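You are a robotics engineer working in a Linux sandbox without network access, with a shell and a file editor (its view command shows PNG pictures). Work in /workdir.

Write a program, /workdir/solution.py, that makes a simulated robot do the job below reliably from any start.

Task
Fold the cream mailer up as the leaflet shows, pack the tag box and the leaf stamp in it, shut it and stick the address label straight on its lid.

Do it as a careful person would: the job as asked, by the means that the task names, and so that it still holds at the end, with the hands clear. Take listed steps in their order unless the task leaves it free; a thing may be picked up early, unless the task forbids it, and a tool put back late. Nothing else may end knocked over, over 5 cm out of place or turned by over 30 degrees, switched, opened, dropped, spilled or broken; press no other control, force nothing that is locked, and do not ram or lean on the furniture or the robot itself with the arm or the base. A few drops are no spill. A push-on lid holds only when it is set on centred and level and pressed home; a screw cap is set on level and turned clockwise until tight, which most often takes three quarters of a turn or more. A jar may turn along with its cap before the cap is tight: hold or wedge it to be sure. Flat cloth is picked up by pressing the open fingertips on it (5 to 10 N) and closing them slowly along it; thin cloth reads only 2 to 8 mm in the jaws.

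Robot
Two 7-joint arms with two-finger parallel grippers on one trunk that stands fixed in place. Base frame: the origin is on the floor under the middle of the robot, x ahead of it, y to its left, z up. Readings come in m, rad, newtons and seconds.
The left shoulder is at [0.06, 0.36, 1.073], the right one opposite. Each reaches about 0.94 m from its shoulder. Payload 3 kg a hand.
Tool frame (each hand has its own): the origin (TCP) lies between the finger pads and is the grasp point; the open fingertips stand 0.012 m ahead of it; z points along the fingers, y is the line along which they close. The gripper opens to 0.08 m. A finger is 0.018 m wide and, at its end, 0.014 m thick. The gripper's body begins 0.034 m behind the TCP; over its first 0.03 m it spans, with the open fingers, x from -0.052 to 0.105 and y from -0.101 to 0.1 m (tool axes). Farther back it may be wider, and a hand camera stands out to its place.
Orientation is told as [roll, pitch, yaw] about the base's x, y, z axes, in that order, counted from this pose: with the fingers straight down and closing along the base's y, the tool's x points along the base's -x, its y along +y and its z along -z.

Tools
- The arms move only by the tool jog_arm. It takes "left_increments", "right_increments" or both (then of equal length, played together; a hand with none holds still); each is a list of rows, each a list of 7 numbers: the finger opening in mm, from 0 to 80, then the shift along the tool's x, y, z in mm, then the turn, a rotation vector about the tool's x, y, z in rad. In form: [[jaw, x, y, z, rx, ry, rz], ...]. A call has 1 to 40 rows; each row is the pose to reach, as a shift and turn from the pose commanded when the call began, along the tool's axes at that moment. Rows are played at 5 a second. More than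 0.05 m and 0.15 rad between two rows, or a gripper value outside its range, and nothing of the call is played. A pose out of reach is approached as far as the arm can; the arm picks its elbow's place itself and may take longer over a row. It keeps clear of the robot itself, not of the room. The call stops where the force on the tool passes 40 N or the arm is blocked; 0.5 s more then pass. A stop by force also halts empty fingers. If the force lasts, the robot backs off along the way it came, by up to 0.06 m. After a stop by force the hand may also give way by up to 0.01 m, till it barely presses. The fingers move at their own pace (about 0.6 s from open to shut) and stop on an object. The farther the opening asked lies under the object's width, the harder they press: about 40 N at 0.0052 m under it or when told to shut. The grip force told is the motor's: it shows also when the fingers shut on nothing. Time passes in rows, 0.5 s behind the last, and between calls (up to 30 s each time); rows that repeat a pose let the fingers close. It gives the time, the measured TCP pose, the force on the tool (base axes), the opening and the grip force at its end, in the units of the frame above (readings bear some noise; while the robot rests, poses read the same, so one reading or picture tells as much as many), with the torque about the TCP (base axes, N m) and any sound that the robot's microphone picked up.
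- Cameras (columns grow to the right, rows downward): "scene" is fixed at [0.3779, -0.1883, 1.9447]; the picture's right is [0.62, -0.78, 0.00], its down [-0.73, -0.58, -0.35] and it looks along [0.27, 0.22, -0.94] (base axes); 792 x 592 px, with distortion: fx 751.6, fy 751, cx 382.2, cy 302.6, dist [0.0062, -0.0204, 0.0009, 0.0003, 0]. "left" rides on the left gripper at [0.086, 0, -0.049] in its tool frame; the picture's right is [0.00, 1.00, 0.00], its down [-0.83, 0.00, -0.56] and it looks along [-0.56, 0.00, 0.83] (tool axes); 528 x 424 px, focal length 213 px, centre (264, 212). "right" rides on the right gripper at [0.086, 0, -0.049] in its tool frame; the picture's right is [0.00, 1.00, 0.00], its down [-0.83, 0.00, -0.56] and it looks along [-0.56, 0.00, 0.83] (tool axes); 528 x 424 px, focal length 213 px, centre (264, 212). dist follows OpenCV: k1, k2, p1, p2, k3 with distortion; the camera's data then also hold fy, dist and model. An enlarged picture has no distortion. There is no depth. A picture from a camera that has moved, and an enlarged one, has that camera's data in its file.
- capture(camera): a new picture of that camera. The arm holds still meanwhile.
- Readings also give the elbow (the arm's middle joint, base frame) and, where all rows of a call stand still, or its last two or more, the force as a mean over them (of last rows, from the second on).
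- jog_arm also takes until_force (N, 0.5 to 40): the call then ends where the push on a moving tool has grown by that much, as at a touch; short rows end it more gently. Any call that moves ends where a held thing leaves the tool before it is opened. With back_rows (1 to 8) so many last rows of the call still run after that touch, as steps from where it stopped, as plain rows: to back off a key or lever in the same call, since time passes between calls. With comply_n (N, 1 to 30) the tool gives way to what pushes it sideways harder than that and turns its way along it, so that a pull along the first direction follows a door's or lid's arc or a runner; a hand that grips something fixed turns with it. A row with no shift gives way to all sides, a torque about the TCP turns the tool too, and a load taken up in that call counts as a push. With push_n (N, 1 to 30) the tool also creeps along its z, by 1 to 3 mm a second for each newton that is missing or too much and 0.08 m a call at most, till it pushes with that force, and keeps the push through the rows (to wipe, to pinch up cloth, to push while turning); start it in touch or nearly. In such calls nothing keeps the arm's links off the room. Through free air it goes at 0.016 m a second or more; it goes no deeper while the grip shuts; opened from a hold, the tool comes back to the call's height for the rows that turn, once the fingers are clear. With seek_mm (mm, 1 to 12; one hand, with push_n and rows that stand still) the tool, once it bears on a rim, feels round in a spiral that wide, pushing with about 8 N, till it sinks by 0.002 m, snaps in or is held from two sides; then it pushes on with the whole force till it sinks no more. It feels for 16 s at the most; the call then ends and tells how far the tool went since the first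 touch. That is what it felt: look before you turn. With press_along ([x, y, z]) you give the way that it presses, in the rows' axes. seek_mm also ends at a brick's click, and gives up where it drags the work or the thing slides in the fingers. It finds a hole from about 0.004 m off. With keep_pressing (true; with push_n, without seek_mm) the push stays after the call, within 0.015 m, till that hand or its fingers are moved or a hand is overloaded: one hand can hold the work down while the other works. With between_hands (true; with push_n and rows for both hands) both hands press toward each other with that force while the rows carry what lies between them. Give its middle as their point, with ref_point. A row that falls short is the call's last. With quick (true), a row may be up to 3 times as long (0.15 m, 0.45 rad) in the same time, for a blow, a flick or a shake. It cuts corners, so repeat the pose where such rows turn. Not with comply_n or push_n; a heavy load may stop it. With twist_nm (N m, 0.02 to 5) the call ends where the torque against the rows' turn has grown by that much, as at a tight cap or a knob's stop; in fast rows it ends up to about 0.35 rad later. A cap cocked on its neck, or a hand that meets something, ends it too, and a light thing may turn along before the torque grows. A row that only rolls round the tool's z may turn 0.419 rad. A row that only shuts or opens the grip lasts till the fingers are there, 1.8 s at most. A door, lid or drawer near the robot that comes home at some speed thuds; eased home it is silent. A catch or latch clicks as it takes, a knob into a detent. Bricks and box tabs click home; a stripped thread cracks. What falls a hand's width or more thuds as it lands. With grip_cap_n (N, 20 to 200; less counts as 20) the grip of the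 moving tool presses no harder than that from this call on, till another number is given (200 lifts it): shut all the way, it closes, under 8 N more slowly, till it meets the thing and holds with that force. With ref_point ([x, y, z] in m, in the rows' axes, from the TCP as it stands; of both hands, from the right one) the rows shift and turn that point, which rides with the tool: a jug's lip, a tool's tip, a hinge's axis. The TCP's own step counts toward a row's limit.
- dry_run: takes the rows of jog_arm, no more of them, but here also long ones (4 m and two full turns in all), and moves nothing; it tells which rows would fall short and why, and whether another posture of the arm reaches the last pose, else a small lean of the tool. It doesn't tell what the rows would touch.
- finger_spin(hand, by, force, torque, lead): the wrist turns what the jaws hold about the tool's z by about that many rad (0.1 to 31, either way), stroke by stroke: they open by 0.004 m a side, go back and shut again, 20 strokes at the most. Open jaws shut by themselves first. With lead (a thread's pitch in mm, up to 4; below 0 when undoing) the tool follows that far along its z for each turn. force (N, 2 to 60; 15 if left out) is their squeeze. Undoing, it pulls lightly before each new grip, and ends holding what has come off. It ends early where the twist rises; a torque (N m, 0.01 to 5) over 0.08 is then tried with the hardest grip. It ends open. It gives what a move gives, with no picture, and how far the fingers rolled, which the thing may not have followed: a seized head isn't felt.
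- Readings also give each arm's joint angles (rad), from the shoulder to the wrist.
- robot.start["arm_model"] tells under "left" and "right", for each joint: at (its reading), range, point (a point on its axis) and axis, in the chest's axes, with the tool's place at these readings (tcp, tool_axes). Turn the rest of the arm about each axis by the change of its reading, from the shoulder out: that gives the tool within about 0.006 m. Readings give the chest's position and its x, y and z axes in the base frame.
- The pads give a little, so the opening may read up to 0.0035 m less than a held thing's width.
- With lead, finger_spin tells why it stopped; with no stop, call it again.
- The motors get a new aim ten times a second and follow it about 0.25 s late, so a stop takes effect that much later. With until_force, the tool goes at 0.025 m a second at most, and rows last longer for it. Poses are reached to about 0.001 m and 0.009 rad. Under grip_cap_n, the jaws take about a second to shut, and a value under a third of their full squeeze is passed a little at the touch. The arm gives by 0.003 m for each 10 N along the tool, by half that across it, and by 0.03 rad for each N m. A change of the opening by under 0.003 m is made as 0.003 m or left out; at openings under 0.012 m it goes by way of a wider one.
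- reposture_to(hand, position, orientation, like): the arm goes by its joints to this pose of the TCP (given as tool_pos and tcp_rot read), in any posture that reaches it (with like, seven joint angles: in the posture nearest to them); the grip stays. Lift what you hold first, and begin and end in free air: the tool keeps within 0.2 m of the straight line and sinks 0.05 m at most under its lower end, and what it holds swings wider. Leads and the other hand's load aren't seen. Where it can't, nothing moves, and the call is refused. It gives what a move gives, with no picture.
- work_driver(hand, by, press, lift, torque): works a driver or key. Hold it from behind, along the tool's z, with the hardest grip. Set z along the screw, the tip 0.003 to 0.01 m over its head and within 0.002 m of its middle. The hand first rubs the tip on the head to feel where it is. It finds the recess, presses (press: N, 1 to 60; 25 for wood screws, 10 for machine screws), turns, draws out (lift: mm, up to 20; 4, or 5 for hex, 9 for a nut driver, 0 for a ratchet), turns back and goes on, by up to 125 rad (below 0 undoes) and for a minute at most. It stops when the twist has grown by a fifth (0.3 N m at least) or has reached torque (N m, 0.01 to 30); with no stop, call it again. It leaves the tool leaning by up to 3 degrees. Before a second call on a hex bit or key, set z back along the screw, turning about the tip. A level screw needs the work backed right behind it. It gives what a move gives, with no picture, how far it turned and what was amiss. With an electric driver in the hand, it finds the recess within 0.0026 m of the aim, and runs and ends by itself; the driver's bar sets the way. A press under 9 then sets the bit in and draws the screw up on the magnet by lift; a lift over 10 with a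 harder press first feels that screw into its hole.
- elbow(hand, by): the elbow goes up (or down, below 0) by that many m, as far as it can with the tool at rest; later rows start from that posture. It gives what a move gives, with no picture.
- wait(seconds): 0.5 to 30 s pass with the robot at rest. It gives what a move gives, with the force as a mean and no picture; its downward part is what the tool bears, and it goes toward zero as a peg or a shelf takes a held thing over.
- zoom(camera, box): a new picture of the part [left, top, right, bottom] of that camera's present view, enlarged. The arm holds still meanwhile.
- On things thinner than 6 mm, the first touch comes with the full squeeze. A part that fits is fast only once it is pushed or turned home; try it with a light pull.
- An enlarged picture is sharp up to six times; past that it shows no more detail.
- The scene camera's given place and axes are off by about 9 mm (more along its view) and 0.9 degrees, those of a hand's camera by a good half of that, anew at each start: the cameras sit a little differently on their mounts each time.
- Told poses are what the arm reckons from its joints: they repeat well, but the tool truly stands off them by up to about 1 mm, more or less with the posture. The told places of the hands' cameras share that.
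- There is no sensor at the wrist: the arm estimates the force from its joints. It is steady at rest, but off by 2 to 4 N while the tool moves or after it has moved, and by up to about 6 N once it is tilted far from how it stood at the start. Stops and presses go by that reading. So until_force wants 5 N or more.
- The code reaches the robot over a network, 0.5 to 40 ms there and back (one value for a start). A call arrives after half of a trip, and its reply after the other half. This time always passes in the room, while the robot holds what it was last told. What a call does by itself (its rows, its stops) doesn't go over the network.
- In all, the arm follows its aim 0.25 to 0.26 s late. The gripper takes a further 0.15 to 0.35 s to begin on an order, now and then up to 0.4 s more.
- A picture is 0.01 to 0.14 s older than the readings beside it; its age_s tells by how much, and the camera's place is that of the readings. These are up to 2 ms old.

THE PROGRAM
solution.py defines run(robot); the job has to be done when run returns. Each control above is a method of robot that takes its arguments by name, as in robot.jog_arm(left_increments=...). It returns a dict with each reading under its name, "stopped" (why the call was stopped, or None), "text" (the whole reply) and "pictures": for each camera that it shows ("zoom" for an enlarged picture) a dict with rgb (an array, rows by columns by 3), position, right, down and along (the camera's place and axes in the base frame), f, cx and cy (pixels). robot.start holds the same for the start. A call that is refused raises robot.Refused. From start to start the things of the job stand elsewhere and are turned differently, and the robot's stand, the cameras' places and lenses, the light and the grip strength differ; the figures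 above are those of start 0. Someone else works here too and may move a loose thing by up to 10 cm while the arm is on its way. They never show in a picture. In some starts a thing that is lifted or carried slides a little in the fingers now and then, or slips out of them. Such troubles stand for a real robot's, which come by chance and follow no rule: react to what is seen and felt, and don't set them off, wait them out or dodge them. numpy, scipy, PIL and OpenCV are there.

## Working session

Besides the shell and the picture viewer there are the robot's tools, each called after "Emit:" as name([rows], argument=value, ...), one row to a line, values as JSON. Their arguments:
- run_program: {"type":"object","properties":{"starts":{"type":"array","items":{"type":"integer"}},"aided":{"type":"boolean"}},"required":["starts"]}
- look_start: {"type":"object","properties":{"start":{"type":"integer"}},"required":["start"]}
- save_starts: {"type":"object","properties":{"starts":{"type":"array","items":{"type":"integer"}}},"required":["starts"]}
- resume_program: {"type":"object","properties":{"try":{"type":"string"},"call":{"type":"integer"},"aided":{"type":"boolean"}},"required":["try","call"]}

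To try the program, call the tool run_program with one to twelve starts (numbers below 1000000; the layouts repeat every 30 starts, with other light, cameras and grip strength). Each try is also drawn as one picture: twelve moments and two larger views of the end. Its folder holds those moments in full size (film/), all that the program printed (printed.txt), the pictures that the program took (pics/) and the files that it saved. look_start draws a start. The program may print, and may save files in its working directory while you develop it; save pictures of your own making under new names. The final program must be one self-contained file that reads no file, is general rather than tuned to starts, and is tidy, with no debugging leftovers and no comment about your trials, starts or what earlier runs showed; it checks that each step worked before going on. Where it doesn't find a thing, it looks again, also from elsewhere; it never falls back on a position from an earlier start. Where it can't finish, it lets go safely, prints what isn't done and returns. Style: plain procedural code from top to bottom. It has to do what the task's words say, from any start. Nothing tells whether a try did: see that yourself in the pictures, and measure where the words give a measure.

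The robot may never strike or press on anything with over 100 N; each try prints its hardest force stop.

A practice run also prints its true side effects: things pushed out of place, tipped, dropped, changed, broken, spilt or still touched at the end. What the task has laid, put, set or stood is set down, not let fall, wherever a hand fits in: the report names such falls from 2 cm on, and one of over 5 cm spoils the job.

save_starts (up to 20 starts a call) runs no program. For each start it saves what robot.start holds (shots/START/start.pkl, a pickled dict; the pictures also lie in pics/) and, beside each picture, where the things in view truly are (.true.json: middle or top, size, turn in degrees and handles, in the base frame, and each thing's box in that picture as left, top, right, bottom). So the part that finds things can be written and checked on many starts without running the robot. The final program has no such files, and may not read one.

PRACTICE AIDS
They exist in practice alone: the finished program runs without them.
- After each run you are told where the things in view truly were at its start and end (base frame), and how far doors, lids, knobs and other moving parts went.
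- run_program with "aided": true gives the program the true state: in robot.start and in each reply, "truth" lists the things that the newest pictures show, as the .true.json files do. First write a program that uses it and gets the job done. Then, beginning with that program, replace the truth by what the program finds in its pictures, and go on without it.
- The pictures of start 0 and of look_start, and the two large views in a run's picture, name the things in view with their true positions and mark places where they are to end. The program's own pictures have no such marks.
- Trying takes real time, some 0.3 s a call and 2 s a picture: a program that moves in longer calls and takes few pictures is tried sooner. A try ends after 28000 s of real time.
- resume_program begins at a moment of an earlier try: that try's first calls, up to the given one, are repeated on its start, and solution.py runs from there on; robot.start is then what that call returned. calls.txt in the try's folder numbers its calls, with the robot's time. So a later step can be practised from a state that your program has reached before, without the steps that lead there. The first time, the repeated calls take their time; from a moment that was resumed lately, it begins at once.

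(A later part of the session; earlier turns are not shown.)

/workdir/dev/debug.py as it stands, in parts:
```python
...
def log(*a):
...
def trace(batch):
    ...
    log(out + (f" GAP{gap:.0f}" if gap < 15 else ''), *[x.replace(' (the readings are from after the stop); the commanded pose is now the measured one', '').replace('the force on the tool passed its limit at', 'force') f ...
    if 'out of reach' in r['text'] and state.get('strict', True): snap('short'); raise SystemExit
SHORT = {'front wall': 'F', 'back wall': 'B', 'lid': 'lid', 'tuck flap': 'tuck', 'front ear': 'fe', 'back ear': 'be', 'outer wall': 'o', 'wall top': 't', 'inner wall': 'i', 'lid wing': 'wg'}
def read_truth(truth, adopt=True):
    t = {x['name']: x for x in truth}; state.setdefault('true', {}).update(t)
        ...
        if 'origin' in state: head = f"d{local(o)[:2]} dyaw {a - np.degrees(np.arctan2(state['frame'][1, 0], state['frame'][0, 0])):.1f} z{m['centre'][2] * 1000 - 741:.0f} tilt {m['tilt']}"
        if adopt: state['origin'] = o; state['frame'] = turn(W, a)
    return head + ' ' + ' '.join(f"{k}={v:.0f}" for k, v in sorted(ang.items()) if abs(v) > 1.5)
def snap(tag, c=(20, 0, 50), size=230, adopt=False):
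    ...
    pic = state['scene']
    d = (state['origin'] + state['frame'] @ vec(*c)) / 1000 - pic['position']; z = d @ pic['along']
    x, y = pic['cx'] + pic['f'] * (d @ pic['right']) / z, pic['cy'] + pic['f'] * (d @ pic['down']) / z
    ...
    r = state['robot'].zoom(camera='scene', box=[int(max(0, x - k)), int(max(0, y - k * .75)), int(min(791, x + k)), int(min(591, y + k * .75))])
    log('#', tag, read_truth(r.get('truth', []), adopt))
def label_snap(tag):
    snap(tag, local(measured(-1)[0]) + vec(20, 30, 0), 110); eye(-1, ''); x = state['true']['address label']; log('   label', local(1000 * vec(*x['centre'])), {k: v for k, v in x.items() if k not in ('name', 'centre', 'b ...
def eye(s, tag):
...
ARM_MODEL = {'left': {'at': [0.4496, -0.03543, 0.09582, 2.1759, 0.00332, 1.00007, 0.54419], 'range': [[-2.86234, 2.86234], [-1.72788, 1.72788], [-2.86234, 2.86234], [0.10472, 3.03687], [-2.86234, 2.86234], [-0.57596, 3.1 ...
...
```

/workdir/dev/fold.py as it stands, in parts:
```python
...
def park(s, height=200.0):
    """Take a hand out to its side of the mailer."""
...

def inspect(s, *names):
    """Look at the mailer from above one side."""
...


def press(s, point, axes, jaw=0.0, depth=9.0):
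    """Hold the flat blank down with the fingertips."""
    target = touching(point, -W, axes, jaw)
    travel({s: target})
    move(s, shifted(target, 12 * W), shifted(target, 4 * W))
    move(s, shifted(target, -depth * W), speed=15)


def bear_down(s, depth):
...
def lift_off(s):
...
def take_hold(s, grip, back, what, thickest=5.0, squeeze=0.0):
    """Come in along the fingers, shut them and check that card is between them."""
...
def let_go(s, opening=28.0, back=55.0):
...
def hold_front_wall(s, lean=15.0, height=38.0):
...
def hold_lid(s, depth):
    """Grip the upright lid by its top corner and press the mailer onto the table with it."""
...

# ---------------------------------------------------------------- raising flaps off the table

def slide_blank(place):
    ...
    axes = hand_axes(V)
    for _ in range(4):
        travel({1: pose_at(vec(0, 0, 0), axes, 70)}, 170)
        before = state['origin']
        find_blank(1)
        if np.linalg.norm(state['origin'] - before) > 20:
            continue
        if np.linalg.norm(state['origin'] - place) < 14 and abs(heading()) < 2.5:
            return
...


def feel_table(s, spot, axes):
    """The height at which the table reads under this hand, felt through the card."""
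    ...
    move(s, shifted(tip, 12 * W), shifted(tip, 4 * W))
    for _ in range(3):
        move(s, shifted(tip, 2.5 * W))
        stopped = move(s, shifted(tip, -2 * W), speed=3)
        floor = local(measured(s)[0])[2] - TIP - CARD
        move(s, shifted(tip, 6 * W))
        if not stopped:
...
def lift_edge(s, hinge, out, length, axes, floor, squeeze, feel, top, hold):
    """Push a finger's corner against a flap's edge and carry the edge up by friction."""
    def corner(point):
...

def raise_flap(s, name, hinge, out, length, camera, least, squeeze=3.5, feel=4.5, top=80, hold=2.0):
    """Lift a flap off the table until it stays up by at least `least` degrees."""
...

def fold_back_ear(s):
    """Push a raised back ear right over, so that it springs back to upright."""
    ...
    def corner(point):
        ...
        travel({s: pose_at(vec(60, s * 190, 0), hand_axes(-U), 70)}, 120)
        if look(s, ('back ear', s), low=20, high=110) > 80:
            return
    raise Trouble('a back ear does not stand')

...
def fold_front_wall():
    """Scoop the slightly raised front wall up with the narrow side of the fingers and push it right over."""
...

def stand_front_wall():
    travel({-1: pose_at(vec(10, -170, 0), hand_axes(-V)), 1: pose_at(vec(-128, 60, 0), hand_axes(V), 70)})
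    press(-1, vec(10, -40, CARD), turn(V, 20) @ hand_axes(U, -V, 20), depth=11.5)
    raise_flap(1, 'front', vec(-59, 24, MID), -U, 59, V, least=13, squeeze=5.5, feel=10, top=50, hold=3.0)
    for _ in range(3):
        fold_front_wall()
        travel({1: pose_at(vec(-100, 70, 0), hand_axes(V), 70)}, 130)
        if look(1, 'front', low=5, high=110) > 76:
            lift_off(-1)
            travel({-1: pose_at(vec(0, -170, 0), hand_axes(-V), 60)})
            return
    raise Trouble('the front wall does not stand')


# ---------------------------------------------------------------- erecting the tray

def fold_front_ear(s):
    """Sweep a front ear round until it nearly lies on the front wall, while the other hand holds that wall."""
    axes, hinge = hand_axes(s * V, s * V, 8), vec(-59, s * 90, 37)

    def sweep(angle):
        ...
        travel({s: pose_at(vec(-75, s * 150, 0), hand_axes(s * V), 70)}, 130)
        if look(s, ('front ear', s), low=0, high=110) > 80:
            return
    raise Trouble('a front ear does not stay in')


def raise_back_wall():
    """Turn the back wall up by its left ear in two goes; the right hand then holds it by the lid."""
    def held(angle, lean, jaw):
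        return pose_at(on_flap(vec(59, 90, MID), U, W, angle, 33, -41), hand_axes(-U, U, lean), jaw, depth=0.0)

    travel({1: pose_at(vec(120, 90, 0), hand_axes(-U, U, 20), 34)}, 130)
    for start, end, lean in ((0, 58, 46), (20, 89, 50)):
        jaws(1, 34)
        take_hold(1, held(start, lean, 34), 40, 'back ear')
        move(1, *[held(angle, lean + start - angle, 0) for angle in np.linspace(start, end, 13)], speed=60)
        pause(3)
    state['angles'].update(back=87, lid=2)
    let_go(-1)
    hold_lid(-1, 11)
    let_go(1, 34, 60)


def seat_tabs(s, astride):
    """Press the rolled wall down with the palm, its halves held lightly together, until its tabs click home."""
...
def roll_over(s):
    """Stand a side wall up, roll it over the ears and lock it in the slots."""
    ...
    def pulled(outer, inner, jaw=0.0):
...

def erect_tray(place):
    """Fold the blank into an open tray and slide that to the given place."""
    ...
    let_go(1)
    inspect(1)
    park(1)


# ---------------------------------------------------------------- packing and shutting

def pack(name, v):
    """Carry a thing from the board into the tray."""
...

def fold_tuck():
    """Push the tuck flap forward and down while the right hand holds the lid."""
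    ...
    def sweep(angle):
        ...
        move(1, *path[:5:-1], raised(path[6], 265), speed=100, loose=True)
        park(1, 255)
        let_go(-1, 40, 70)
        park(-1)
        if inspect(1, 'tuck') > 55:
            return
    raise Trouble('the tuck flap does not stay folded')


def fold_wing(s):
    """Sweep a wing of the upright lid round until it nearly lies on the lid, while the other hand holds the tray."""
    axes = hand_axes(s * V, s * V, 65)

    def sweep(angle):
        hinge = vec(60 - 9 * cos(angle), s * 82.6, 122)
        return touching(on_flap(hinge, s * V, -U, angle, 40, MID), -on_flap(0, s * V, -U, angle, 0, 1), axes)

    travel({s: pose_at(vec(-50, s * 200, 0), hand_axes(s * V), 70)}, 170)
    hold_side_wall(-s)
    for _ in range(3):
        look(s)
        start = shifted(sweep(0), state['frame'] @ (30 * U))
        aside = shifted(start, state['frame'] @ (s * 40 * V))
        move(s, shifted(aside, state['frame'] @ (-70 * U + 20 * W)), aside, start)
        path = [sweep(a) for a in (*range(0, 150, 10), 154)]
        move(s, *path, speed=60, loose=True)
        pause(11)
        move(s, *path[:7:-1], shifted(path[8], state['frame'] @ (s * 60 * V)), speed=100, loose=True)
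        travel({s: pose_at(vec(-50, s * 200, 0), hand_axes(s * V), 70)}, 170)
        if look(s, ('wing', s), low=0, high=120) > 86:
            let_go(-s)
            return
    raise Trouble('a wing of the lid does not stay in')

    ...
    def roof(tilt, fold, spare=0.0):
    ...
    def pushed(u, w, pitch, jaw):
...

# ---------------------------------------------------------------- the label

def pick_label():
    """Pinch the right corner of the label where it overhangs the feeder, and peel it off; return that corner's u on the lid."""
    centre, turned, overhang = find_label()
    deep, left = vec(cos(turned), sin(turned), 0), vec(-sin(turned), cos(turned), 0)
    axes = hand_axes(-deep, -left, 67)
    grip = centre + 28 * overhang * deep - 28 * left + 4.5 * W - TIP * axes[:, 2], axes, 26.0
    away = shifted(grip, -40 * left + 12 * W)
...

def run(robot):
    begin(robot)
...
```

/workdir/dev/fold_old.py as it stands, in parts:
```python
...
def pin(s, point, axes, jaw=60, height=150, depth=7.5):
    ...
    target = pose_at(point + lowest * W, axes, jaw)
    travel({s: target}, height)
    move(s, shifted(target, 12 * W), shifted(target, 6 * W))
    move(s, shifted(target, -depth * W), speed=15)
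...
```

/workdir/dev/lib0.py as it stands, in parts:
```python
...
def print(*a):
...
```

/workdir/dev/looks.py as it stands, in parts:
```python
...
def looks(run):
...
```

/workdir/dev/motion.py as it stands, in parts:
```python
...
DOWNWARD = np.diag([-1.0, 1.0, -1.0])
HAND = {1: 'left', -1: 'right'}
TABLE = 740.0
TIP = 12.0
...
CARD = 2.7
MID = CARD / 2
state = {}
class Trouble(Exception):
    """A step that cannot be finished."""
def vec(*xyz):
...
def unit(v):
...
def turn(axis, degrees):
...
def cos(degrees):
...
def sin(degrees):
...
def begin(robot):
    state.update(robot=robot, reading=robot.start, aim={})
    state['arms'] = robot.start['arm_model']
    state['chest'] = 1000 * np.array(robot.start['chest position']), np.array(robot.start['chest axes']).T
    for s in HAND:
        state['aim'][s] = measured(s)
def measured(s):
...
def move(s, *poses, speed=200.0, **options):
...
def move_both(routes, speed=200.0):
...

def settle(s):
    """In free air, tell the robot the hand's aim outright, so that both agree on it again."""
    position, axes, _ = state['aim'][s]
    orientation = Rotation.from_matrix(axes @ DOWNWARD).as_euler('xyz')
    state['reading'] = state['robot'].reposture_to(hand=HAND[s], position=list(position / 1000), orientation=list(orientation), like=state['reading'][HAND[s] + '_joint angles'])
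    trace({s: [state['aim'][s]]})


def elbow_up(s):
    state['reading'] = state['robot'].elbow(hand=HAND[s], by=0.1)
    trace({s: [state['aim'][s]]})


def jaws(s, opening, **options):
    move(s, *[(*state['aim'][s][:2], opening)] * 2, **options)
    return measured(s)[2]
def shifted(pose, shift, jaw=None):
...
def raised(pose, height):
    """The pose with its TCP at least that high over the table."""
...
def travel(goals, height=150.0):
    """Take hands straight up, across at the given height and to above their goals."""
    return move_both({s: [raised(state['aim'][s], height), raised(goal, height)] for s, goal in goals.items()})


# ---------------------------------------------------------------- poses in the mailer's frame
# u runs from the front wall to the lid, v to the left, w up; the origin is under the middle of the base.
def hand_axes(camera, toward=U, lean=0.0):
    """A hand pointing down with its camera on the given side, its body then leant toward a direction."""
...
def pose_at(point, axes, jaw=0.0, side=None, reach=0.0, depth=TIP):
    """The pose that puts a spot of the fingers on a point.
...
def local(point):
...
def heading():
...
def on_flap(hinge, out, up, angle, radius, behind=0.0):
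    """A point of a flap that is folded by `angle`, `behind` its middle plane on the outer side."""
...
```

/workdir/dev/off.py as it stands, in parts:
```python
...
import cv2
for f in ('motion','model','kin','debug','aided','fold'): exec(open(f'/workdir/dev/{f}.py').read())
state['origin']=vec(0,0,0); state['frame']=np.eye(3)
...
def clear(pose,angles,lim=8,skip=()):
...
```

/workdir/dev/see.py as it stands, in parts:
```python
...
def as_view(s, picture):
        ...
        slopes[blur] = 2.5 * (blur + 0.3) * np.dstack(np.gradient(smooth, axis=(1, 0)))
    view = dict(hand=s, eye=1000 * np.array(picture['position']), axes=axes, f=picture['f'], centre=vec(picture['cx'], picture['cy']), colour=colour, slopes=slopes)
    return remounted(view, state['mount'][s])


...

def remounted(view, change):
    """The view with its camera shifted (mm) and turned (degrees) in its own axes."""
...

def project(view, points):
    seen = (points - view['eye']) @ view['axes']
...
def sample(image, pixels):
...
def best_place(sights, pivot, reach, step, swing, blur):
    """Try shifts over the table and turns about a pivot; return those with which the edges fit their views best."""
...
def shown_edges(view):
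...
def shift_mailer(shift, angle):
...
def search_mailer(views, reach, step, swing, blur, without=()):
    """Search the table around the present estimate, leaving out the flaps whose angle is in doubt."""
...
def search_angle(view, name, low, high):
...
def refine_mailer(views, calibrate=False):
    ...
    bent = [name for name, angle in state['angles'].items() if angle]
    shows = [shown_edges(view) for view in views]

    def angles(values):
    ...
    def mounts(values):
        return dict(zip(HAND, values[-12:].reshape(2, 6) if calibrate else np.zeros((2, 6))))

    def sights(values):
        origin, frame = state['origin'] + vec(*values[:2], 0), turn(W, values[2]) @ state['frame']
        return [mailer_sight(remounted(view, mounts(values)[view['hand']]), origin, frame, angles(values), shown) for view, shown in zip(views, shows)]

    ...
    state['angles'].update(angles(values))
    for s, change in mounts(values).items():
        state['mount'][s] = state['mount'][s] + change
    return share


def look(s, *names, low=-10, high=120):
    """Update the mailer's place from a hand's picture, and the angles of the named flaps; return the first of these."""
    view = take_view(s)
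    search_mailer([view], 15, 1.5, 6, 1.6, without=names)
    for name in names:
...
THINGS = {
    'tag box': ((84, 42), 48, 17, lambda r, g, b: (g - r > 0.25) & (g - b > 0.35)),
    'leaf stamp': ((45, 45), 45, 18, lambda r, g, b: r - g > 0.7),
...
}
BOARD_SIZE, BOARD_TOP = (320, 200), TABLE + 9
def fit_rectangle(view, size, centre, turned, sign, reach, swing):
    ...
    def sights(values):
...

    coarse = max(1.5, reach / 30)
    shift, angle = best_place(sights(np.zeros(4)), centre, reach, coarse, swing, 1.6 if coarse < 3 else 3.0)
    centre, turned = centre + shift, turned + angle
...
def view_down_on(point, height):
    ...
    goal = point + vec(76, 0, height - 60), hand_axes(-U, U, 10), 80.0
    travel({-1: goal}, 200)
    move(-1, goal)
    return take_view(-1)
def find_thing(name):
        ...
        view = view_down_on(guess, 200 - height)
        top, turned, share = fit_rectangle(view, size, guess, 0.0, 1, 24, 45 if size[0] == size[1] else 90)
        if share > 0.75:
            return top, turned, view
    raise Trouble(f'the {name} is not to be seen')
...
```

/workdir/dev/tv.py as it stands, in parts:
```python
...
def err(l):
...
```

View /workdir/v/a.png

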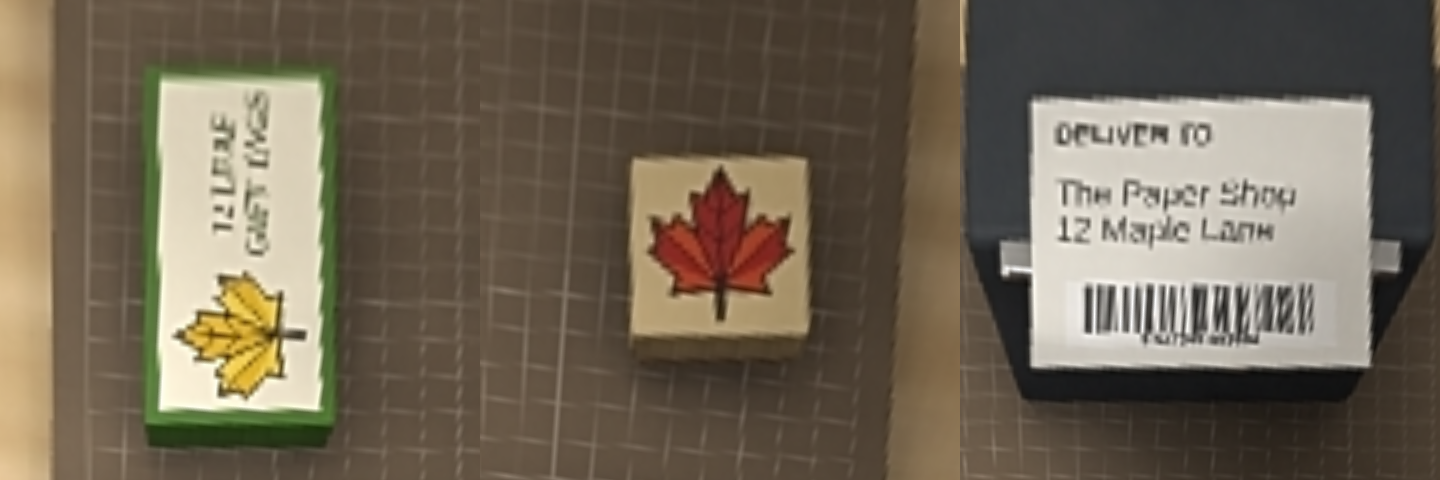

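```bash
cd /workdir && cp dev/fold.py dev/fold_053.py && python3 - <<'E'
def sub(t,a,b):
    assert t.count(a)==1,(t.count(a),a); return t.replace(a,b)
def between(t,a,b,new):
    i=t.index(a); j=t.index(b,i) if b else len(t); return t[:i]+new+t[j:]
p='/workdir/dev/see.py'; t=open(p).read()
t=sub(t,"'tag box': ((84, 42), 48, 17, lambda r, g, b: (g - r > 0.25) & (g - b > 0.35)),","'tag box': ((83.5, 41.5), 48, 17, lambda r, g, b: (g - b > 0.45) & (g - r > 0.1) | (g - b > 0.85) & (r - g < 0.35)),")
t=sub(t,"""    coarse = max(1.5, reach / 30)
    shift, angle = best_place(sights(np.zeros(4)), centre, reach, coarse, swing, 1.6 if coarse < 3 else 3.0)""","""    step, blur = (2.5, 1.6) if reach < 60 else (5, 3.0)
    shift, angle = best_place(sights(np.zeros(4)), centre, reach, step, swing, blur)""")
t=sub(t,"""        top, turned, share = fit_rectangle(view, size, guess, 0.0, 1, 24, 45 if size[0] == size[1] else 90)
        if share > 0.75:
            return top, turned, view""","""        top, turned, share = fit_rectangle(view, size, guess, 0.0, 1, 42, 45 if size[0] == size[1] else 90)
        if share > 0.8:
            level = BOARD_TOP if top[2] - height > BOARD_TOP - 6 else TABLE
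            return vec(*top[:2], level + height), turned, view""")
t=sub(t,'''def look(s, *names, low=-10, high=120):
    """Update the mailer's place from a hand's picture, and the angles of the named flaps; return the first of these."""
    view = take_view(s)
''','''def look(s, *names, low=0, high=115):
    """Update the mailer's place from a hand's picture, and the angles of the named flaps; return the first of these."""
    view = state['view'] = take_view(s)
''')
t=sub(t,"    travel({-1: goal}, 200)\n","    travel({-1: goal}, 210)\n")
open(p,'w').write(t)

p='/workdir/dev/motion.py'; t=open(p).read()
t=sub(t,"state.update(robot=robot, reading=robot.start, aim={})\n    state['arms'] = robot.start['arm_model']\n    state['chest'] = 1000 * np.array(robot.start['chest position']), np.array(robot.start['chest axes']).T\n",
 "state.update(robot=robot, reading=robot.start, aim={}, load=None, mount={s: np.zeros(6) for s in HAND}, calibrated=False)\n    state.update(origin=vec(560, 240, TABLE), frame=np.eye(3), angles={})\n")
t=between(t,"def settle(s):","def elbow_up",'''def settle(s):
    """If a hand in free air stands off its aim, tell the robot the aim outright, so that both agree on it again."""
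    position, axes, _ = state['aim'][s]
    if np.linalg.norm(measured(s)[0] - position) < 1.2:
        return
    orientation = Rotation.from_matrix(axes @ DOWNWARD).as_euler('xyz')
    joints = state['reading'][HAND[s] + '_joint angles']
    try:
        state['reading'] = state['robot'].reposture_to(hand=HAND[s], position=list(position / 1000), orientation=list(orientation), like=joints)
    except state['robot'].Refused:
        return
    trace({s: [state['aim'][s]]})


''')
t=sub(t,"""    return move_both({s: [raised(state['aim'][s], height), raised(goal, height)] for s, goal in goals.items()})
""","""    move_both({s: [raised(state['aim'][s], height), raised(goal, height)] for s, goal in goals.items()})
    for s in goals:
        settle(s)
""")
open(p,'w').write(t)

p='/workdir/dev/fold.py'; t=open(p).read()
t=between(t,"def inspect(s, *names):","def press(",'''def inspect(s, *names, **limits):
    """Look at the mailer from above one side."""
    travel({s: pose_at(vec(-10, s * 110, 250), hand_axes(s * V, s * V, 10), 80)}, 250)
    return look(s, *names, **limits)


''')
t=between(t,"# ---------------------------------------------------------------- raising flaps off","def feel_table",'''def release():
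    """Put back what is carried, let go of the mailer and take both hands clear."""
    if state['load'] is not None:
        travel({-1: state['load']})
        move(-1, state['load'], speed=60, loose=True)
        state['load'] = None
    for s in HAND:
        _, axes, width = measured(s)
        if state['aim'][s][2] < width - 1.5:
            jaws(s, min(80, width + 30))
        move(s, shifted(state['aim'][s], -50 * axes[:, 2]), speed=80, loose=True)
    for s in HAND:
        park(s, 260)


# ---------------------------------------------------------------- placing the blank

def survey():
    """Find the blank, the board and the table's edge, and choose where to fold and where to pack."""
    for s in HAND:
        elbow_up(s)
    for x, y, height in ((560, 200, 410), (600, 260, 380), (520, 150, 430)):
        travel({s: (vec(x, s * y, TABLE + height), hand_axes(-U, U, 4), 80.0) for s in HAND}, 300)
        views = [take_view(s) for s in HAND]
        state['board'], turned, share = fit_rectangle(views[1], BOARD_SIZE, vec(640, -190, BOARD_TOP), 0.0, -1, 170, 18)
        if share > 0.55 and find_mailer(views[0], 180, 55):
            break
    else:
        raise Trouble('the blank and the board are not to be seen')
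    board_side = state['board'][1] + (100 * cos(turned) + 160 * abs(sin(turned)))
    x = min(state['origin'][0], max(525, find_table_edge(views) + 85))
    state['place'] = vec(x, np.clip(board_side + 305, 135, max(240, board_side + 259)), TABLE)
    state['packing place'] = vec(max(x, 525), max(board_side + 175, 120), TABLE)
    travel({-1: (vec(450, -330, 0), DOWNWARD, 80.0)}, 260)


def locate():
    """Find the mailer from high up, wherever it has got to."""
    for u, v in ((-60, 30), (-20, 110), (-110, -20)):
        travel({1: pose_at(vec(u, v, 290), hand_axes(-U), 80)}, 290)
        if find_mailer(take_view(1)):
            return
    raise Trouble('the mailer is not to be seen')


def in_place():
    return np.linalg.norm(state['origin'] - state['place']) < 12 and abs(heading()) < 3


def slide_blank():
    """Draw the flat blank by its two sides in turn to where both hands reach all of it, square to the robot."""
    for _ in range(12):
        locate()
        if in_place():
            return
        spots = vec(48, 120, CARD), vec(48, -120, CARD)
        ways = [state['place'] + spot - state['origin'] - state['frame'] @ spot for spot in spots]
        spot, way = max(zip(spots, ways), key=lambda pair: np.linalg.norm(pair[1]) - 0.3 * pair[1][0])
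        camera = unit(state['frame'].T @ way) * np.sign(way @ (V - U))
        aside = np.cross(W, camera)
        press(1, spot, hand_axes(camera, aside * np.sign(aside @ (V - U) + 1e-6), 18), depth=5.0, height=90)
        move(1, shifted(state['aim'][1], 1.2 * way), speed=30, loose=True)
        lift_off(1)
        shift_mailer(way / 2, 0.0)
    raise Trouble('the blank does not go where it is slid')


def carry_tray():
    """Slide the mailer into place by the front wall, which the left hand holds, and let go."""
    position, axes, jaw = state['aim'][1]
    position, axes = state['place'] + local(position), state['frame'].T @ axes
    move(1, (position, axes, jaw), speed=80, loose=True)
    state.update(origin=state['place'], frame=np.eye(3))
    let_go(1)


def regain():
    """After a mishap: hands clear, find the mailer again and bring it back to its place."""
    release()
    if 'place' not in state:
        return
    if state['angles'].get('front', 0) < 70:
        return slide_blank()
    locate()
    inspect(1)
    if not in_place() and state['angles'].get('lid', 0) < 30:
        hold_front_wall(1, lean=32, height=42)
        carry_tray()
        inspect(1)
    park(1)


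def calibrate_cameras():
    """Fit both hand cameras' mounts to pictures of the flat blank from three sides."""
    views = []
    for s in HAND:
        park(-s, 250)
        for spot, camera in ((vec(-60, s * 20, 250), -U), (vec(20, s * 90, 150), s * V), (vec(80, s * 110, 210), U)):
            move(s, pose_at(spot, hand_axes(camera), 80))
            settle(s)
            views.append(take_view(s))
        move(s, pose_at(vec(0, s * 170, 210), hand_axes(s * V), 80))
    for _ in range(4):
        share = refine_mailer(views, calibrate=True)
    if share < 0.8:
        raise Trouble('the cameras do not agree on the blank')
    state['calibrated'] = True


# ---------------------------------------------------------------- raising flaps off the table

''')
t=sub(t,"def press(s, point, axes, jaw=0.0, depth=9.0):","def press(s, point, axes, jaw=0.0, depth=9.0, height=150.0):")
t=sub(t,"    travel({s: target})\n","    travel({s: target}, height)\n")
t=between(t,"def raise_flap(","def fold_back_ear",'''def raise_flap(s, name, hinge, out, length, camera, least, floor=None, squeeze=3.5, feel=4.5, top=80, hold=2.0):
    """Lift a flap off the table until it stays up by at least `least` degrees."""
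    axes = hand_axes(camera)
    for attempt in range(6):
        travel({s: pose_at(hinge + (length + 20) * out, axes, 70)}, 125)
        if look(s, name) >= least:
            return
        if floor is None:
            floor = feel_table(s, hinge + (length - 18) * out - MID * W, axes)
        lift_edge(s, hinge, out, length, axes, floor - 0.15 * attempt, squeeze + 0.5 * attempt, feel + attempt, top, hold)
    raise Trouble(f'a flap ({name}) does not come up')


''')
t=sub(t,"""    for _ in range(3):
        move(s, corner(entry + 12 * out + 50 * W), corner(entry))""","""    for _ in range(3):
        if state['angles']['back ear', s] > 80:
            return
        move(s, corner(entry + 12 * out + 50 * W), corner(entry))""")
t=sub(t,"""        if look(s, ('back ear', s), low=20, high=110) > 80:
            return
""","""        look(s, ('back ear', s), low=20)
""")
t=between(t,"def stand_front_wall():","# ---------------------------------------------------------------- erecting",'''def stand_front_wall():
    """Lift the front wall by its edge and fold it over, while the right hand holds the base down."""
    holding = turn(V, 20) @ hand_axes(U, -V, 20)
    travel({-1: pose_at(vec(10, -200, 0), hand_axes(-V)), 1: pose_at(vec(-45, 24, 0), hand_axes(V))})
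    floor = feel_table(1, vec(-45, 24, 0), hand_axes(V))
    travel({1: pose_at(vec(-138, 60, 0), hand_axes(V), 70)}, 125)
    press(-1, vec(10, -40, CARD), holding, depth=13.0)
    raise_flap(1, 'front', vec(-59, 24, MID), -U, 59, V, least=13, floor=floor, squeeze=5.5, feel=10, top=50, hold=3.0)
    for _ in range(4):
        lift_off(-1)
        if state['angles']['front'] > 76:
            return travel({-1: pose_at(vec(0, -170, 0), hand_axes(-V), 60)})
        press(-1, vec(13, -42, CARD), holding, depth=13.0, height=30)
        fold_front_wall()
        travel({1: pose_at(vec(-100, 70, 0), hand_axes(V), 70)}, 130)
        look(1, 'front', low=5)
    raise Trouble('the front wall does not stand')


''')
t=sub(t,"""    for _ in range(3):
        look(s)
        start = shifted(sweep(0), state['frame'] @ (-18 * U))
""","""    for _ in range(4):
        if look(s, ('front ear', s), low=-20) > 80:
            return let_go(-s)
        start = shifted(sweep(0), state['frame'] @ (-24 * U))
""")
t=sub(t,"""        if look(s, ('front ear', s), low=0, high=110) > 80:
            return
""","")
t=between(t,"def raise_back_wall():","def seat_tabs",'''def raise_back_wall():
    """Turn the back wall up by its left ear in two goes; the right hand then holds it by the lid."""
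    def held(angle, lean, jaw):
        return pose_at(on_flap(vec(59, 90, MID), U, W, angle, 33, -41), hand_axes(-U, U, lean), jaw, depth=0.0)

    travel({1: pose_at(vec(-20, 150, 0), hand_axes(V), 70)}, 200 if state['angles'].get('back') else 130)
    hold_front_wall(-1)
    for end in (58, 89):
        start = look(1, 'back', high=90) if end == 58 else 20
        if end - start < 35 and end == 58:
            continue
        travel({1: shifted(held(start, 48, 34), -40 * held(start, 48, 34)[1][:, 2])}, 130 if end == 58 else 0)
    state['angles'].update(back=85, lid=5)


''') if False else t
t=sub(t,"""    travel({1: pose_at(vec(120, 90, 0), hand_axes(-U, U, 20), 34)}, 130)
    for start, end, lean in ((0, 58, 46), (20, 89, 50)):
        jaws(1, 34)""","""    travel({1: pose_at(vec(-20, 150, 0), hand_axes(V), 70)}, 200)
    hold_front_wall(-1)
    rest = max(0.0, look(1, 'back', high=90))
    travel({1: pose_at(vec(120, 90, 0), hand_axes(-U, U, 20), 34)}, 130)
    for start, end, lean in ((rest, 58, 46), (max(rest, 20), 89, 50)):
        jaws(1, 34)""")
t=sub(t,"state['angles'].update(back=87, lid=2)","state['angles'].update(back=85, lid=5)")
t=sub(t,"""    settle(s)
    look(s)
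    take_hold(s, shifted(pulled(0, 64, 70)""","""    elbow_up(-s)
    look(s)
    take_hold(s, shifted(pulled(0, 64, 70)""")
t=between(t,"def erect_tray(place):","def fold_tuck",'''def close_left_side():
    raise_back_wall()
    roll_over(1)
    park(1)
    let_go(-1, 40, 70)
    park(-1)


def close_right_side():
    inspect(1)
    hold_front_wall(1, lean=32, height=42)
    bear_down(1, 5)
    roll_over(-1)
    state['angles'].update(back=90, lid=0)
    state['place'] = state['packing place']
    travel({-1: pose_at(vec(-50, -330, 0), hand_axes(-U), 70)}, 190)
    bear_down(1, -4)
    carry_tray()
    park(1)


# ---------------------------------------------------------------- packing and shutting

def pick_up(name):
    """Take a thing by its sides; return the width held, or None."""
    _, width, _, _ = THINGS[name]
    top, turned, _ = find_thing(name)
    grip = top + (TIP - 9) * W, hand_axes(-vec(cos(turned), sin(turned), 0)), width + 26.0
    move(-1, shifted(grip, 70 * W), shifted(grip, 18 * W))
    if not move(-1, grip, speed=25, until_force=15) and abs(jaws(-1, 0) - width) < 5:
        state['load'] = shifted(grip, W, 0.0)
        return measured(-1)[2]
    jaws(-1, 80)
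    return None


def pack(name, v):
    """Carry a thing from the board into the tray, and see that it lies there."""
    def over_tray(jaw):
        travel({-1: pose_at(vec(-15, v, 150), hand_axes(-U), jaw)}, 115)

    for _ in range(5):
        held = pick_up(name)
        if held is None:
            continue
        over_tray(0)
        try:
            look(-1)
        except Trouble:
            park(-1)
            locate()
            park(1)
            over_tray(0)
        if measured(-1)[2] > held - 5:
            place = pose_at(vec(0, v, 19.5), hand_axes(-U))
            move(-1, shifted(place, 80 * W), shifted(place, 15 * W), speed=120)
            move(-1, place, speed=25, until_force=15)
        state['load'] = None
        jaws(-1, held + 7)
        move(-1, raised(state['aim'][-1], 115))
        over_tray(80)
        look(-1)
        if colour_patch(state['view'], name, state['origin'] + 20 * W, (52, 80)) is not None:
            return
    raise Trouble(f'the {name} is not in the tray')


''')
t=sub(t,"""    for _ in range(3):
        hold_lid(-1, 8)
""","""    for _ in range(4):
        park(-1)
        if inspect(1, 'tuck') > 55:
            return
        hold_lid(-1, 8)
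""")
t=sub(t,"""        park(1, 255)
        let_go(-1, 40, 70)
        park(-1)
        if inspect(1, 'tuck') > 55:
            return
""","""        park(1, 255)
        let_go(-1, 40, 70)
""")
t=sub(t,"""    for _ in range(3):
        look(s)
        start = shifted(sweep(0), state['frame'] @ (30 * U))
        aside = shifted(start, state['frame'] @ (s * 40 * V))
""","""    for _ in range(4):
        if inspect(s, ('wing', s)) > 86:
            return let_go(-s)
        start = shifted(sweep(0), state['frame'] @ (30 * U))
        aside = shifted(start, state['frame'] @ (s * 40 * V))
        move(s, pose_at(vec(-50, s * 200, 230), hand_axes(s * V, s * V, 20)))
""")
t=sub(t,"""        if look(s, ('wing', s), low=0, high=120) > 86:
            let_go(-s)
            return
""","")
t=sub(t,"""        pause(11)
        move(s, *path[:7:-1], shifted(path[8], state['frame'] @ (s * 60 * V)), speed=100, loose=True)
        travel({s: pose_at(vec(-50, s * 200, 0), hand_axes(s * V), 70)}, 170)""","""        pause(11)
        move(s, *path[:7:-1], shifted(path[8], state['frame'] @ (s * 60 * V)), speed=100, loose=True)
        travel({s: pose_at(vec(-50, s * 200, 0), hand_axes(s * V), 70)}, 170)""")
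t=sub(t,"(*range(0, 150, 10), 154)]","(*range(0, 150, 10), 155)]")
t=between(t,"    park(-1)\n    inspect(1, 'lid', 'tuck')","# ---------------------------------------------------------------- the label",'''    park(-1)
    for _ in range(3):
        lid = inspect(1, 'lid', low=-10, high=95)
        if lid > 85:
            return
        tuck = look(1, 'tuck', low=40)
        tilt = min(lid + 15, 58)
        start = roof(lid, tuck - 20, 18)
        above = shifted(start, -45 * start[1][:, 2])
        travel({1: above}, 265)
        move(1, above, start)
        squeeze = ((lid, tuck, 12), (lid + 3, tuck + 3, 9), (tilt - 5, tuck + 8, 6), (tilt, 87, 3), (tilt, 95, 2), (tilt, 103, 1), (tilt, 112, 0))
        move(1, *[roof(*shape) for shape in squeeze], speed=30, loose=True)
        move(1, *[roof(angle, 112) for angle in np.linspace(tilt + 4, 72, 14)], speed=70, loose=True)
        move(1, pushed(-1, 78, -15, 53), pushed(-2, 75, -10, 56), pushed(-3, 72, -5, 62), speed=15, loose=True)
        move(1, pushed(-3, 70, -3, 70), pushed(-3, 68, -1, 79), pushed(-3, 68, -1, 79), speed=15, loose=True)
        move(1, pushed(-4, 62, 0, 79), pushed(-4, 54, 0, 79), speed=10, loose=True)
        pause(6)
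        move(1, raised(state['aim'][1], 180), loose=True)
        shift_mailer(-8 * state['frame'][:, 0], 0.0)
        state['angles'].update(lid=91, tuck=88)
    raise Trouble('the lid does not stay shut')


''')
t=sub(t,"""    centre, turned, overhang = find_label()
    deep, left = vec(cos(turned), sin(turned), 0), vec(-sin(turned), cos(turned), 0)
""","""    centre, turned, view = find_thing('label')
    deep, left = vec(cos(turned), sin(turned), 0), vec(-sin(turned), cos(turned), 0)
    beside = centre + np.array([[along * deep + across * left for across in range(-30, 31, 5)] for along in (-60, 60)])
    near, far = sample(view['colour'], project(view, beside)).mean(1) @ vec(-1, 0, 1)
    overhang = 1 if near > far else -1
""")
t=sub(t,"grip = centre + 28 * overhang * deep - 28 * left + 4.5 * W","grip = centre + 28 * overhang * deep - 28 * left + 5 * W")
t=sub(t,"""    inspect(1)
    presser = hand_axes(V, V, 15)
    travel({-1: held(-46, 140), 1: pose_at(vec(0, 120, 130), presser)}, 160)
""","""    inspect(1)
    presser = hand_axes(V, V, 15)
    travel({-1: held(-46, 140)}, 160)
    move(-1, held(-46, 140))
    take_view(1)
    travel({1: pose_at(vec(0, 120, 130), presser)}, 160)
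""")
t=between(t,"def run(robot):",None,'''# ---------------------------------------------------------------- the job

def attempt(step, *arguments):
    """Do a step; after a mishap, start it afresh, twice at the most."""
    for _ in range(2):
        try:
            return step(*arguments)
        except Trouble as trouble:
            log('!! TROUBLE', trouble)
            regain()
    return step(*arguments)


def run(robot):
    begin(robot)
    steps = [
        ('find the blank', survey),
        ('slide it within reach', slide_blank),
        ('measure it', calibrate_cameras),
        ('crease its left side', crease_side, 1),
        ('crease its right side', crease_side, -1),
        ('stand the front wall up', stand_front_wall),
        ('fold the right front ear in', fold_front_ear, -1),
        ('fold the left front ear in', fold_front_ear, 1),
        ('raise the back wall and lock the left side', close_left_side),
        ('lock the right side', close_right_side),
        ('pack the tag box', pack, 'tag box', 28),
        ('pack the leaf stamp', pack, 'leaf stamp', -30),
        ('fold the tuck flap', fold_tuck),
        ('fold the left wing', fold_wing, 1),
        ('fold the right wing', fold_wing, -1),
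        ('shut the lid', shut_lid),
        ('stick the label on', stick_label),
    ]
    try:
        while steps:
            log('==', steps[0][0])
            attempt(*steps[0][1:])
            steps.pop(0)
    except (Trouble, robot.Refused) as trouble:
        print(f'Stopped: {trouble}. Not done:', '; '.join(step[0] for step in steps))
        release()
''')
open(p,'w').write(t)

p='/workdir/dev/see.py'; t=open(p).read()
t=sub(t,"""    view = dict(hand=s, eye=1000 * np.array(picture['position']), axes=axes, f=picture['f'], centre=vec(picture['cx'], picture['cy']), colour=colour, slopes=slopes)
    return remounted(view, state['mount'][s])
""","""    view = dict(hand=s, told=(1000 * np.array(picture['position']), axes), f=picture['f'], centre=vec(picture['cx'], picture['cy']), colour=colour, slopes=slopes)
    return mounted(view, state['mount'][s])
""")
t=between(t,"def remounted(","def project",'''def mounted(view, mount):
    """The view with its camera shifted (mm) and turned (degrees) from the told place, in its own axes."""
    position, axes = view['told']
    return dict(view, eye=position + axes @ mount[:3], axes=axes @ Rotation.from_rotvec(np.radians(mount[3:])).as_matrix())


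''')
t=sub(t,"    shows = [shown_edges(view) for view in views]\n","    shows = [shown_edges(mounted(view, state['mount'][view['hand']])) for view in views]\n")
t=sub(t,"        return dict(zip(HAND, values[-12:].reshape(2, 6) if calibrate else np.zeros((2, 6))))\n","        changes = values[-12:].reshape(2, 6) if calibrate else np.zeros((2, 6))\n        return {s: state['mount'][s] + change for s, change in zip(HAND, changes)}\n")
t=sub(t,"remounted(view, mounts","mounted(view, mounts")
t=sub(t,"""    for s, change in mounts(values).items():
        state['mount'][s] = state['mount'][s] + change
""","""    state['mount'] = mounts(values)
""")
open(p,'w').write(t)
E
cp dev/aided.py dev/aided_053.py
cat > dev/aided.py <<'E'


# ---------------------------------------------------------------- shadow checks of the vision (development only)
import pickle, sys
TRUE_NAME = {'front': 'front wall', 'back': 'back wall', 'lid': 'lid', 'tuck': 'tuck flap'}
for _s in HAND:
    for _k, _n in (('front ear', 'front ear'), ('back ear', 'back ear'), ('outer', 'outer wall'), ('top', 'wall top'), ('inner', 'inner wall'), ('wing', 'lid wing')):
        TRUE_NAME[_k, _s] = HAND[_s] + ' ' + _n
def true_angles():
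    return {k: state['true']['cream mailer ' + n]['now'] for k, n in TRUE_NAME.items() if 'cream mailer ' + n in state['true']}
def take_view(s):
    r = state['robot'].capture(camera=HAND[s]); state['true'] = state.get('true', {})
    if state['aided']:
        snap(None); read_truth(r.get('truth', []))
    f = sys._getframe(1); kind = f.f_code.co_name; names = f.f_locals.get('names', ())
    if kind == 'view_down_on': names = (f.f_back.f_locals['name'],)
    belief = {k: (dict(state[k]) if isinstance(state[k], dict) else state[k]) for k in ('origin', 'frame', 'angles', 'mount')}
    o, fr = state.get('true pose', (state['origin'], state['frame']))
    with open('looks.pkl', 'ab') as out:
        pickle.dump(dict(s=s, kind=kind, names=names, picture=r['pictures'][HAND[s]], hands={k: measured(k) for k in HAND}, belief=belief, origin=o, frame=fr, angles=true_angles(), true=dict(state['true']), low=f.f_locals.get('low'), high=f.f_locals.get('high'), t=state['reading']['time_s']), out)
    state['count'] = state.get('count', -1) + 1
    return as_view(s, r['pictures'][HAND[s]])
def pose_error():
    o, fr = state['true pose']; d = fr.T @ (state['origin'] - o); R = fr.T @ state['frame']
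    return vec(d[0], d[1], np.degrees(np.arctan2(R[1, 0], R[0, 0])))
_refine = refine
def refine(*a, **k):
    r = _refine(*a, **k); state['share'] = r[1]; return r
_look = look
def look(s, *names, **k):
    before = state['origin']
    try: _look(s, *names, **k); bad = None
    except Trouble as e: bad = e
    text = f"look#{state['count']} {HAND[s][0]} share {state['share']:.2f} " + ' '.join(f"{n}={state['angles'][n]:.0f}" for n in names)
    if state['aided']:
        t = true_angles(); e = pose_error(); moved = np.linalg.norm(state['true pose'][0] - before) > 16
        wrong = [n for n in names if n in t and abs(t[n] - state['angles'][n]) > 7]
        text += f" err{e} " + ' '.join(f"true {t[n]:.0f}" for n in names if n in t) + (' MOVED' if moved else '')
        if not moved and (bad or wrong or np.abs(e).max() > 4.5):
            text += ' VISION FAIL'; bad = None; state['origin'], state['frame'] = state['true pose']
            state['angles'].update({n: t[n] for n in t if n in names or state['angles'].get(n)})
    log(text)
    if bad: raise bad
    return state['angles'][names[0]] if names else None
_find_mailer = find_mailer
def find_mailer(*a):
    ok = _find_mailer(*a); log(f"find#{state['count']}", ok, f"share {state['share']:.2f}", state['origin'][:2], f'{heading():.1f}', pose_error() if state['aided'] else '', state.get('place')); return ok
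_calibrate = calibrate_cameras
def calibrate_cameras():
    try: _calibrate()
    finally: log('mounts', state['mount'], f"share {state['share']:.2f}", pose_error() if state['aided'] else '')
_find_thing = find_thing
def find_thing(name):
    top, turned, view = _find_thing(name); x = state['true'].get({'label': 'address label'}.get(name, name))
    log(f"thing#{state['count']}", name, top, f"{turned:.1f} share {state['share']:.2f}", *((top - 1000 * vec(*x['centre']), x['yaw']) if x else ())); return top, turned, view
_pause = pause
def pause(seconds):
    _pause(seconds)
    if state['heard']: log('  ', state['heard'])
    if seconds >= 2 and state['aided']: snap('hold')
_begin = begin
def begin(robot):
    if 'arm_model' not in robot.start: robot.start = dict(robot.wait(seconds=0.5), arm_model=ARM_MODEL, **{'chest position': [0, 0, 1.073], 'chest axes': np.eye(3), 'truth': []})
    _begin(robot)
    state['arms'] = robot.start['arm_model']; state['chest'] = 1000 * np.array(robot.start['chest position']), np.array(robot.start['chest axes']).T
    r = robot.capture(camera='scene'); state['scene'] = r['pictures']['scene']; state['aided'] = 'truth' in r; state['true'] = {}
    read_truth(r.get('truth', []))
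def resume(mounts, place, packing, board):
    for s in HAND:
        if state['reading'][HAND[s] + '_grasp_force'] > 15: state['aim'][s] = (*state['aim'][s][:2], 0.0)
    for c in ('left', 'right'): read_truth(state['robot'].capture(camera=c)['truth'])
    snap('resume'); state['origin'], state['frame'] = state['true pose']; state['angles'] = {k: v for k, v in true_angles().items() if abs(v) > 1.5}
    state.update({'mount': dict(zip(HAND, np.array(mounts, float))), 'calibrated': True, 'place': vec(*place, TABLE), 'packing place': vec(*packing, TABLE), 'board': vec(*board, BOARD_TOP)})
E
python3 - <<'E'
def sub(t,a,b):
    assert t.count(a)==1,(t.count(a),a); return t.replace(a,b)
p='/workdir/dev/debug.py'; t=open(p).read()
t=sub(t,"    if 'out of reach' in r['text'] and state.get('strict', True): snap('short'); raise SystemExit\n","")
t=sub(t,"def read_truth(truth, adopt=True):","def read_truth(truth, adopt=False):")
t=sub(t,"        if adopt: state['origin'] = o;","        state['true pose'] = o, turn(W, a)\n        if adopt: state['origin'] = o;")
t=sub(t,"    log('#', tag, read_truth(r.get('truth', []), adopt))\n","    text = read_truth(r.get('truth', []), adopt)\n    if tag: log('#', tag, text)\n")
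t=sub(t,"d = (state['origin'] + state['frame'] @ vec(*c))","o, fr = state.get('true pose', (state['origin'], state['frame'])); d = (o + fr @ vec(*c))")
open(p,'w').write(t)
p='/workdir/dev/aided.py'; t=open(p).read()
t=t.replace("f = sys._getframe(1); kind","f = sys._getframe(1); kind")
open(p,'w').write(t)
E
cat > dev/mk.sh <<'E'
#!/bin/bash
# usage: mk.sh            -> whole program with logging and shadow checks
#        mk.sh - <<EOF body of run() EOF
cd /workdir; { cat dev/motion.py dev/model.py dev/see.py dev/fold.py dev/kin.py dev/debug.py dev/aided.py; if [ "$1" = - ]; then echo; echo; echo "def run(robot):"; echo "    begin(robot)"; sed 's/^/    /'; fi; } > solution.py; python3 -m py_compile solution.py
E
sed -i "s/for f in ('motion','model','kin','debug','aided','fold')/for f in ('motion','model','model_dev','see','fold','kin','debug')/" dev/off.py
dev/mk.sh; python3 -m pyflakes solution.py 2>/dev/null | head
python3 - <<'E'
exec(open('/workdir/dev/tv.py').read())
L=looks('053_start2'); C=[l for l in L if l['kind'] in('calib',)]
state['origin']=C[0]['belief']['origin']+vec(4,4,0); state['frame']=turn(W,1); state['angles']={}
views=[as_view(l['s'],l['picture']) for l in C]
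for it in range(4): print(refine_mailer(views,True),state['mount'],err(C[0]))
rng=np.random.default_rng(0)
for k,l in enumerate(L):
    if l['kind']!='look': continue
    take_view=lambda s: as_view(l['s'],l['picture'])
    out=''
    for mag in (8,8,40,80):
        truth(l); a=rng.uniform(0,6.28); shift_mailer(mag*vec(np.cos(a),np.sin(a),0),rng.uniform(-4,4)); t=time.time()
        names=l['names'] or {9:(('back ear',1),),12:(('inner',1),),14:(('back ear',-1),),17:(('inner',-1),),19:('front',),23:(('front ear',-1),),25:(('front ear',1),),26:('back',),29:('tuck',)}.get(k,())
        for n in names: state['angles'][n]=0
        view=take_view(0); search_mailer([view],15,1.5,6,1.6,without=names)
        for n in names: search_angle(view,n,-20 if 'front ear' in n else 0,115)
        sh=refine_mailer([view]); out+=f" | {sh:.2f}"+(f" {err(l)} {[round(float(state['angles'][n]-l['angles'][n])) for n in names]}" if mag<10 else '')
    print(k,names,out,round(time.time()-t,1))
E
```

```text
0.9882573978393612 {1: array([ 1.4,  3.6,  5.4,  0.1,  0.1, -0.2]), -1: array([ -0.2,  -3.9, -17.2,  -0.2,   0.6,  -0. ])} [-0.2  1.   0.1]
0.987312030075188 {1: array([ 1.3,  3.8,  5.5,  0.2,  0.1, -0.2]), -1: array([ -0.4,  -4.1, -17.4,  -0.2,   0.7,  -0. ])} [-0.2  0.9  0.1]
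0.987312030075188 {1: array([ 1.3,  3.8,  5.5,  0.2,  0.1, -0.2]), -1: array([ -0.4,  -4.1, -17.4,  -0.2,   0.7,  -0. ])} [-0.2  0.9  0.1]
0.987312030075188 {1: array([ 1.3,  3.8,  5.5,  0.2,  0.1, -0.2]), -1: array([ -0.4,  -4.1, -17.4,  -0.2,   0.7,  -0. ])} [-0.2  0.9  0.1]
9 (('back ear', 1),)  | 0.96 [-0.3 -0.1  0.4] [0] | 0.95 [-0.4 -0.1  0.3] [1] | 0.26 | 0.10 0.6
10 (('back ear', 1),)  | 0.93 [-0.9 -0.1  0.4] [-1] | 0.93 [-1.  -0.1  0.3] [-1] | 0.11 | 0.12 0.7
11 (('back ear', 1),)  | 0.94 [-0.7 -0.1  0.3] [-1] | 0.94 [-0.7 -0.1  0.3] [-1] | 0.28 | 0.10 0.6
12 (('inner', 1),)  | 0.91 [0.7 0.6 0.8] [2] | 0.91 [0.7 0.5 0.8] [2] | 0.24 | 0.06 0.8
13 (('inner', 1),)  | 0.91 [0.5 0.3 0.4] [0] | 0.88 [0.7 0.4 0.5] [0] | 0.29 | 0.00 0.8
14 (('back ear', -1),)  | 0.99 [-1.9  1.3  0.3] [1] | 0.99 [-1.8  1.3  0.3] [1] | 0.17 | 0.09 0.7
15 (('back ear', -1),)  | 0.97 [-2.5  1.8  0.4] [-1] | 0.97 [-2.6  1.7  0.4] [-1] | 0.14 | 0.09 0.7
16 (('back ear', -1),)  | 0.95 [-2.3  1.8  0.4] [0] | 0.94 [-2.4  1.8  0.4] [-1] | 0.07 | 0.20 0.7
17 (('inner', -1),)  | 0.93 [-1.4  2.3  0.2] [2] | 0.93 [-1.7  2.5  0.4] [0] | 0.17 | 0.30 0.8
18 (('inner', -1),)  | 0.91 [-1.7  2.8  0.1] [0] | 0.91 [-1.6  2.7  0. ] [1] | 0.24 | 0.42 0.7
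19 ('front',)  | 0.99 [-0.6  2.3  0.1] [3] | 0.99 [-0.3  2.2  0.2] [1] | 0.34 | 0.15 0.7
20 ('front',)  | 0.94 [0.8 1.9 0.8] [-1] | 0.97 [0.2 1.9 0.6] [-1] | 0.36 | 0.32 0.7
21 ('front',)  | 0.92 [-0.9  2.3  0.3] [0] | 0.87 [-0.9  2.3  0.3] [0] | 0.24 | 0.20 0.8
22 ('front',)  | 0.92 [-0.   1.9  0.8] [0] | 0.92 [-0.   1.9  0.8] [0] | 0.28 | 0.14 0.8
23 (('front ear', -1),)  | 0.94 [-0.2  2.   0. ] [0] | 0.94 [-0.2  2.   0. ] [0] | 0.24 | 0.06 0.8
24 (('front ear', -1),)  | 0.93 [-0.9  1.7  0.3] [0] | 0.93 [-0.9  1.7  0.3] [0] | 0.30 | 0.16 0.8
25 (('front ear', 1),)  | 0.93 [0.6 1.5 0.5] [0] | 0.93 [0.4 1.5 0.5] [0] | 0.31 | 0.28 1.0
26 (('front ear', 1),)  | 0.94 [-0.3  1.5  0.1] [1] | 0.93 [-0.3  1.5  0.1] [0] | 0.24 | 0.14 1.0
27 ()  | 0.95 [-0.8  0.3  0.2] [] | 0.95 [-0.8  0.3  0.2] [] | 0.31 | 0.37 0.9
28 ()  | 0.94 [-1.5  2.3  0.4] [] | 0.94 [-1.5  2.3  0.4] [] | 0.40 | 0.16 0.7
29 ('tuck',)  | 0.90 [-1.1  1.7 -0.3] [91] | 0.90 [-1.1  1.7 -0.3] [0] | 0.57 | 0.37 1.1
32 ('tuck',)  | 0.92 [-1.5  1.8  0.5] [-14] | 0.92 [-1.5  1.8  0.5] [-70] | 0.58 | 0.40 0.8
33 ()  | 1.00 [0.5 1.3 0.8] [] | 1.00 [0.8 1.3 1. ] [] | 0.71 | 0.18 1.0
34 (('wing', 1),)  | 0.98 [-0.   0.8 -0.2] [-19] | 0.98 [0.9 0.8 0.3] [-61] | 0.50 | 0.27 1.0
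35 ()  | 1.00 [-0.7  1.3  0.2] [] | 1.00 [-0.5  1.3  0.1] [] | 0.36 | 0.22 0.9
36 (('wing', -1),)  | 1.00 [-0.4  1.2  0.4] [-89] | 1.00 [-0.4  1.2  0.4] [-89] | 0.48 | 0.20 1.1
37 ('lid', 'tuck')  | 0.91 [-1.2  1.   0.5] [1, -70] | 0.90 [-1.2  1.   0.5] [1, -3] | 0.51 | 0.18 1.1
38 ('lid',)  | 0.92 [-0.9  3.2 -0.1] [-4] | 0.90 [-0.9  2.4  0.2] [4] | 0.35 | 0.08 1.0
40 ()  | 0.96 [-0.1  2.8  0.5] [] | 0.96 [-0.1  2.8  0.5] [] | 0.63 | 0.44 0.4
41 ()  | 0.97 [-1.   2.3  0.2] [] | 0.97 [-1.   2.3  0.2] [] | 0.55 | 0.35 0.5
```

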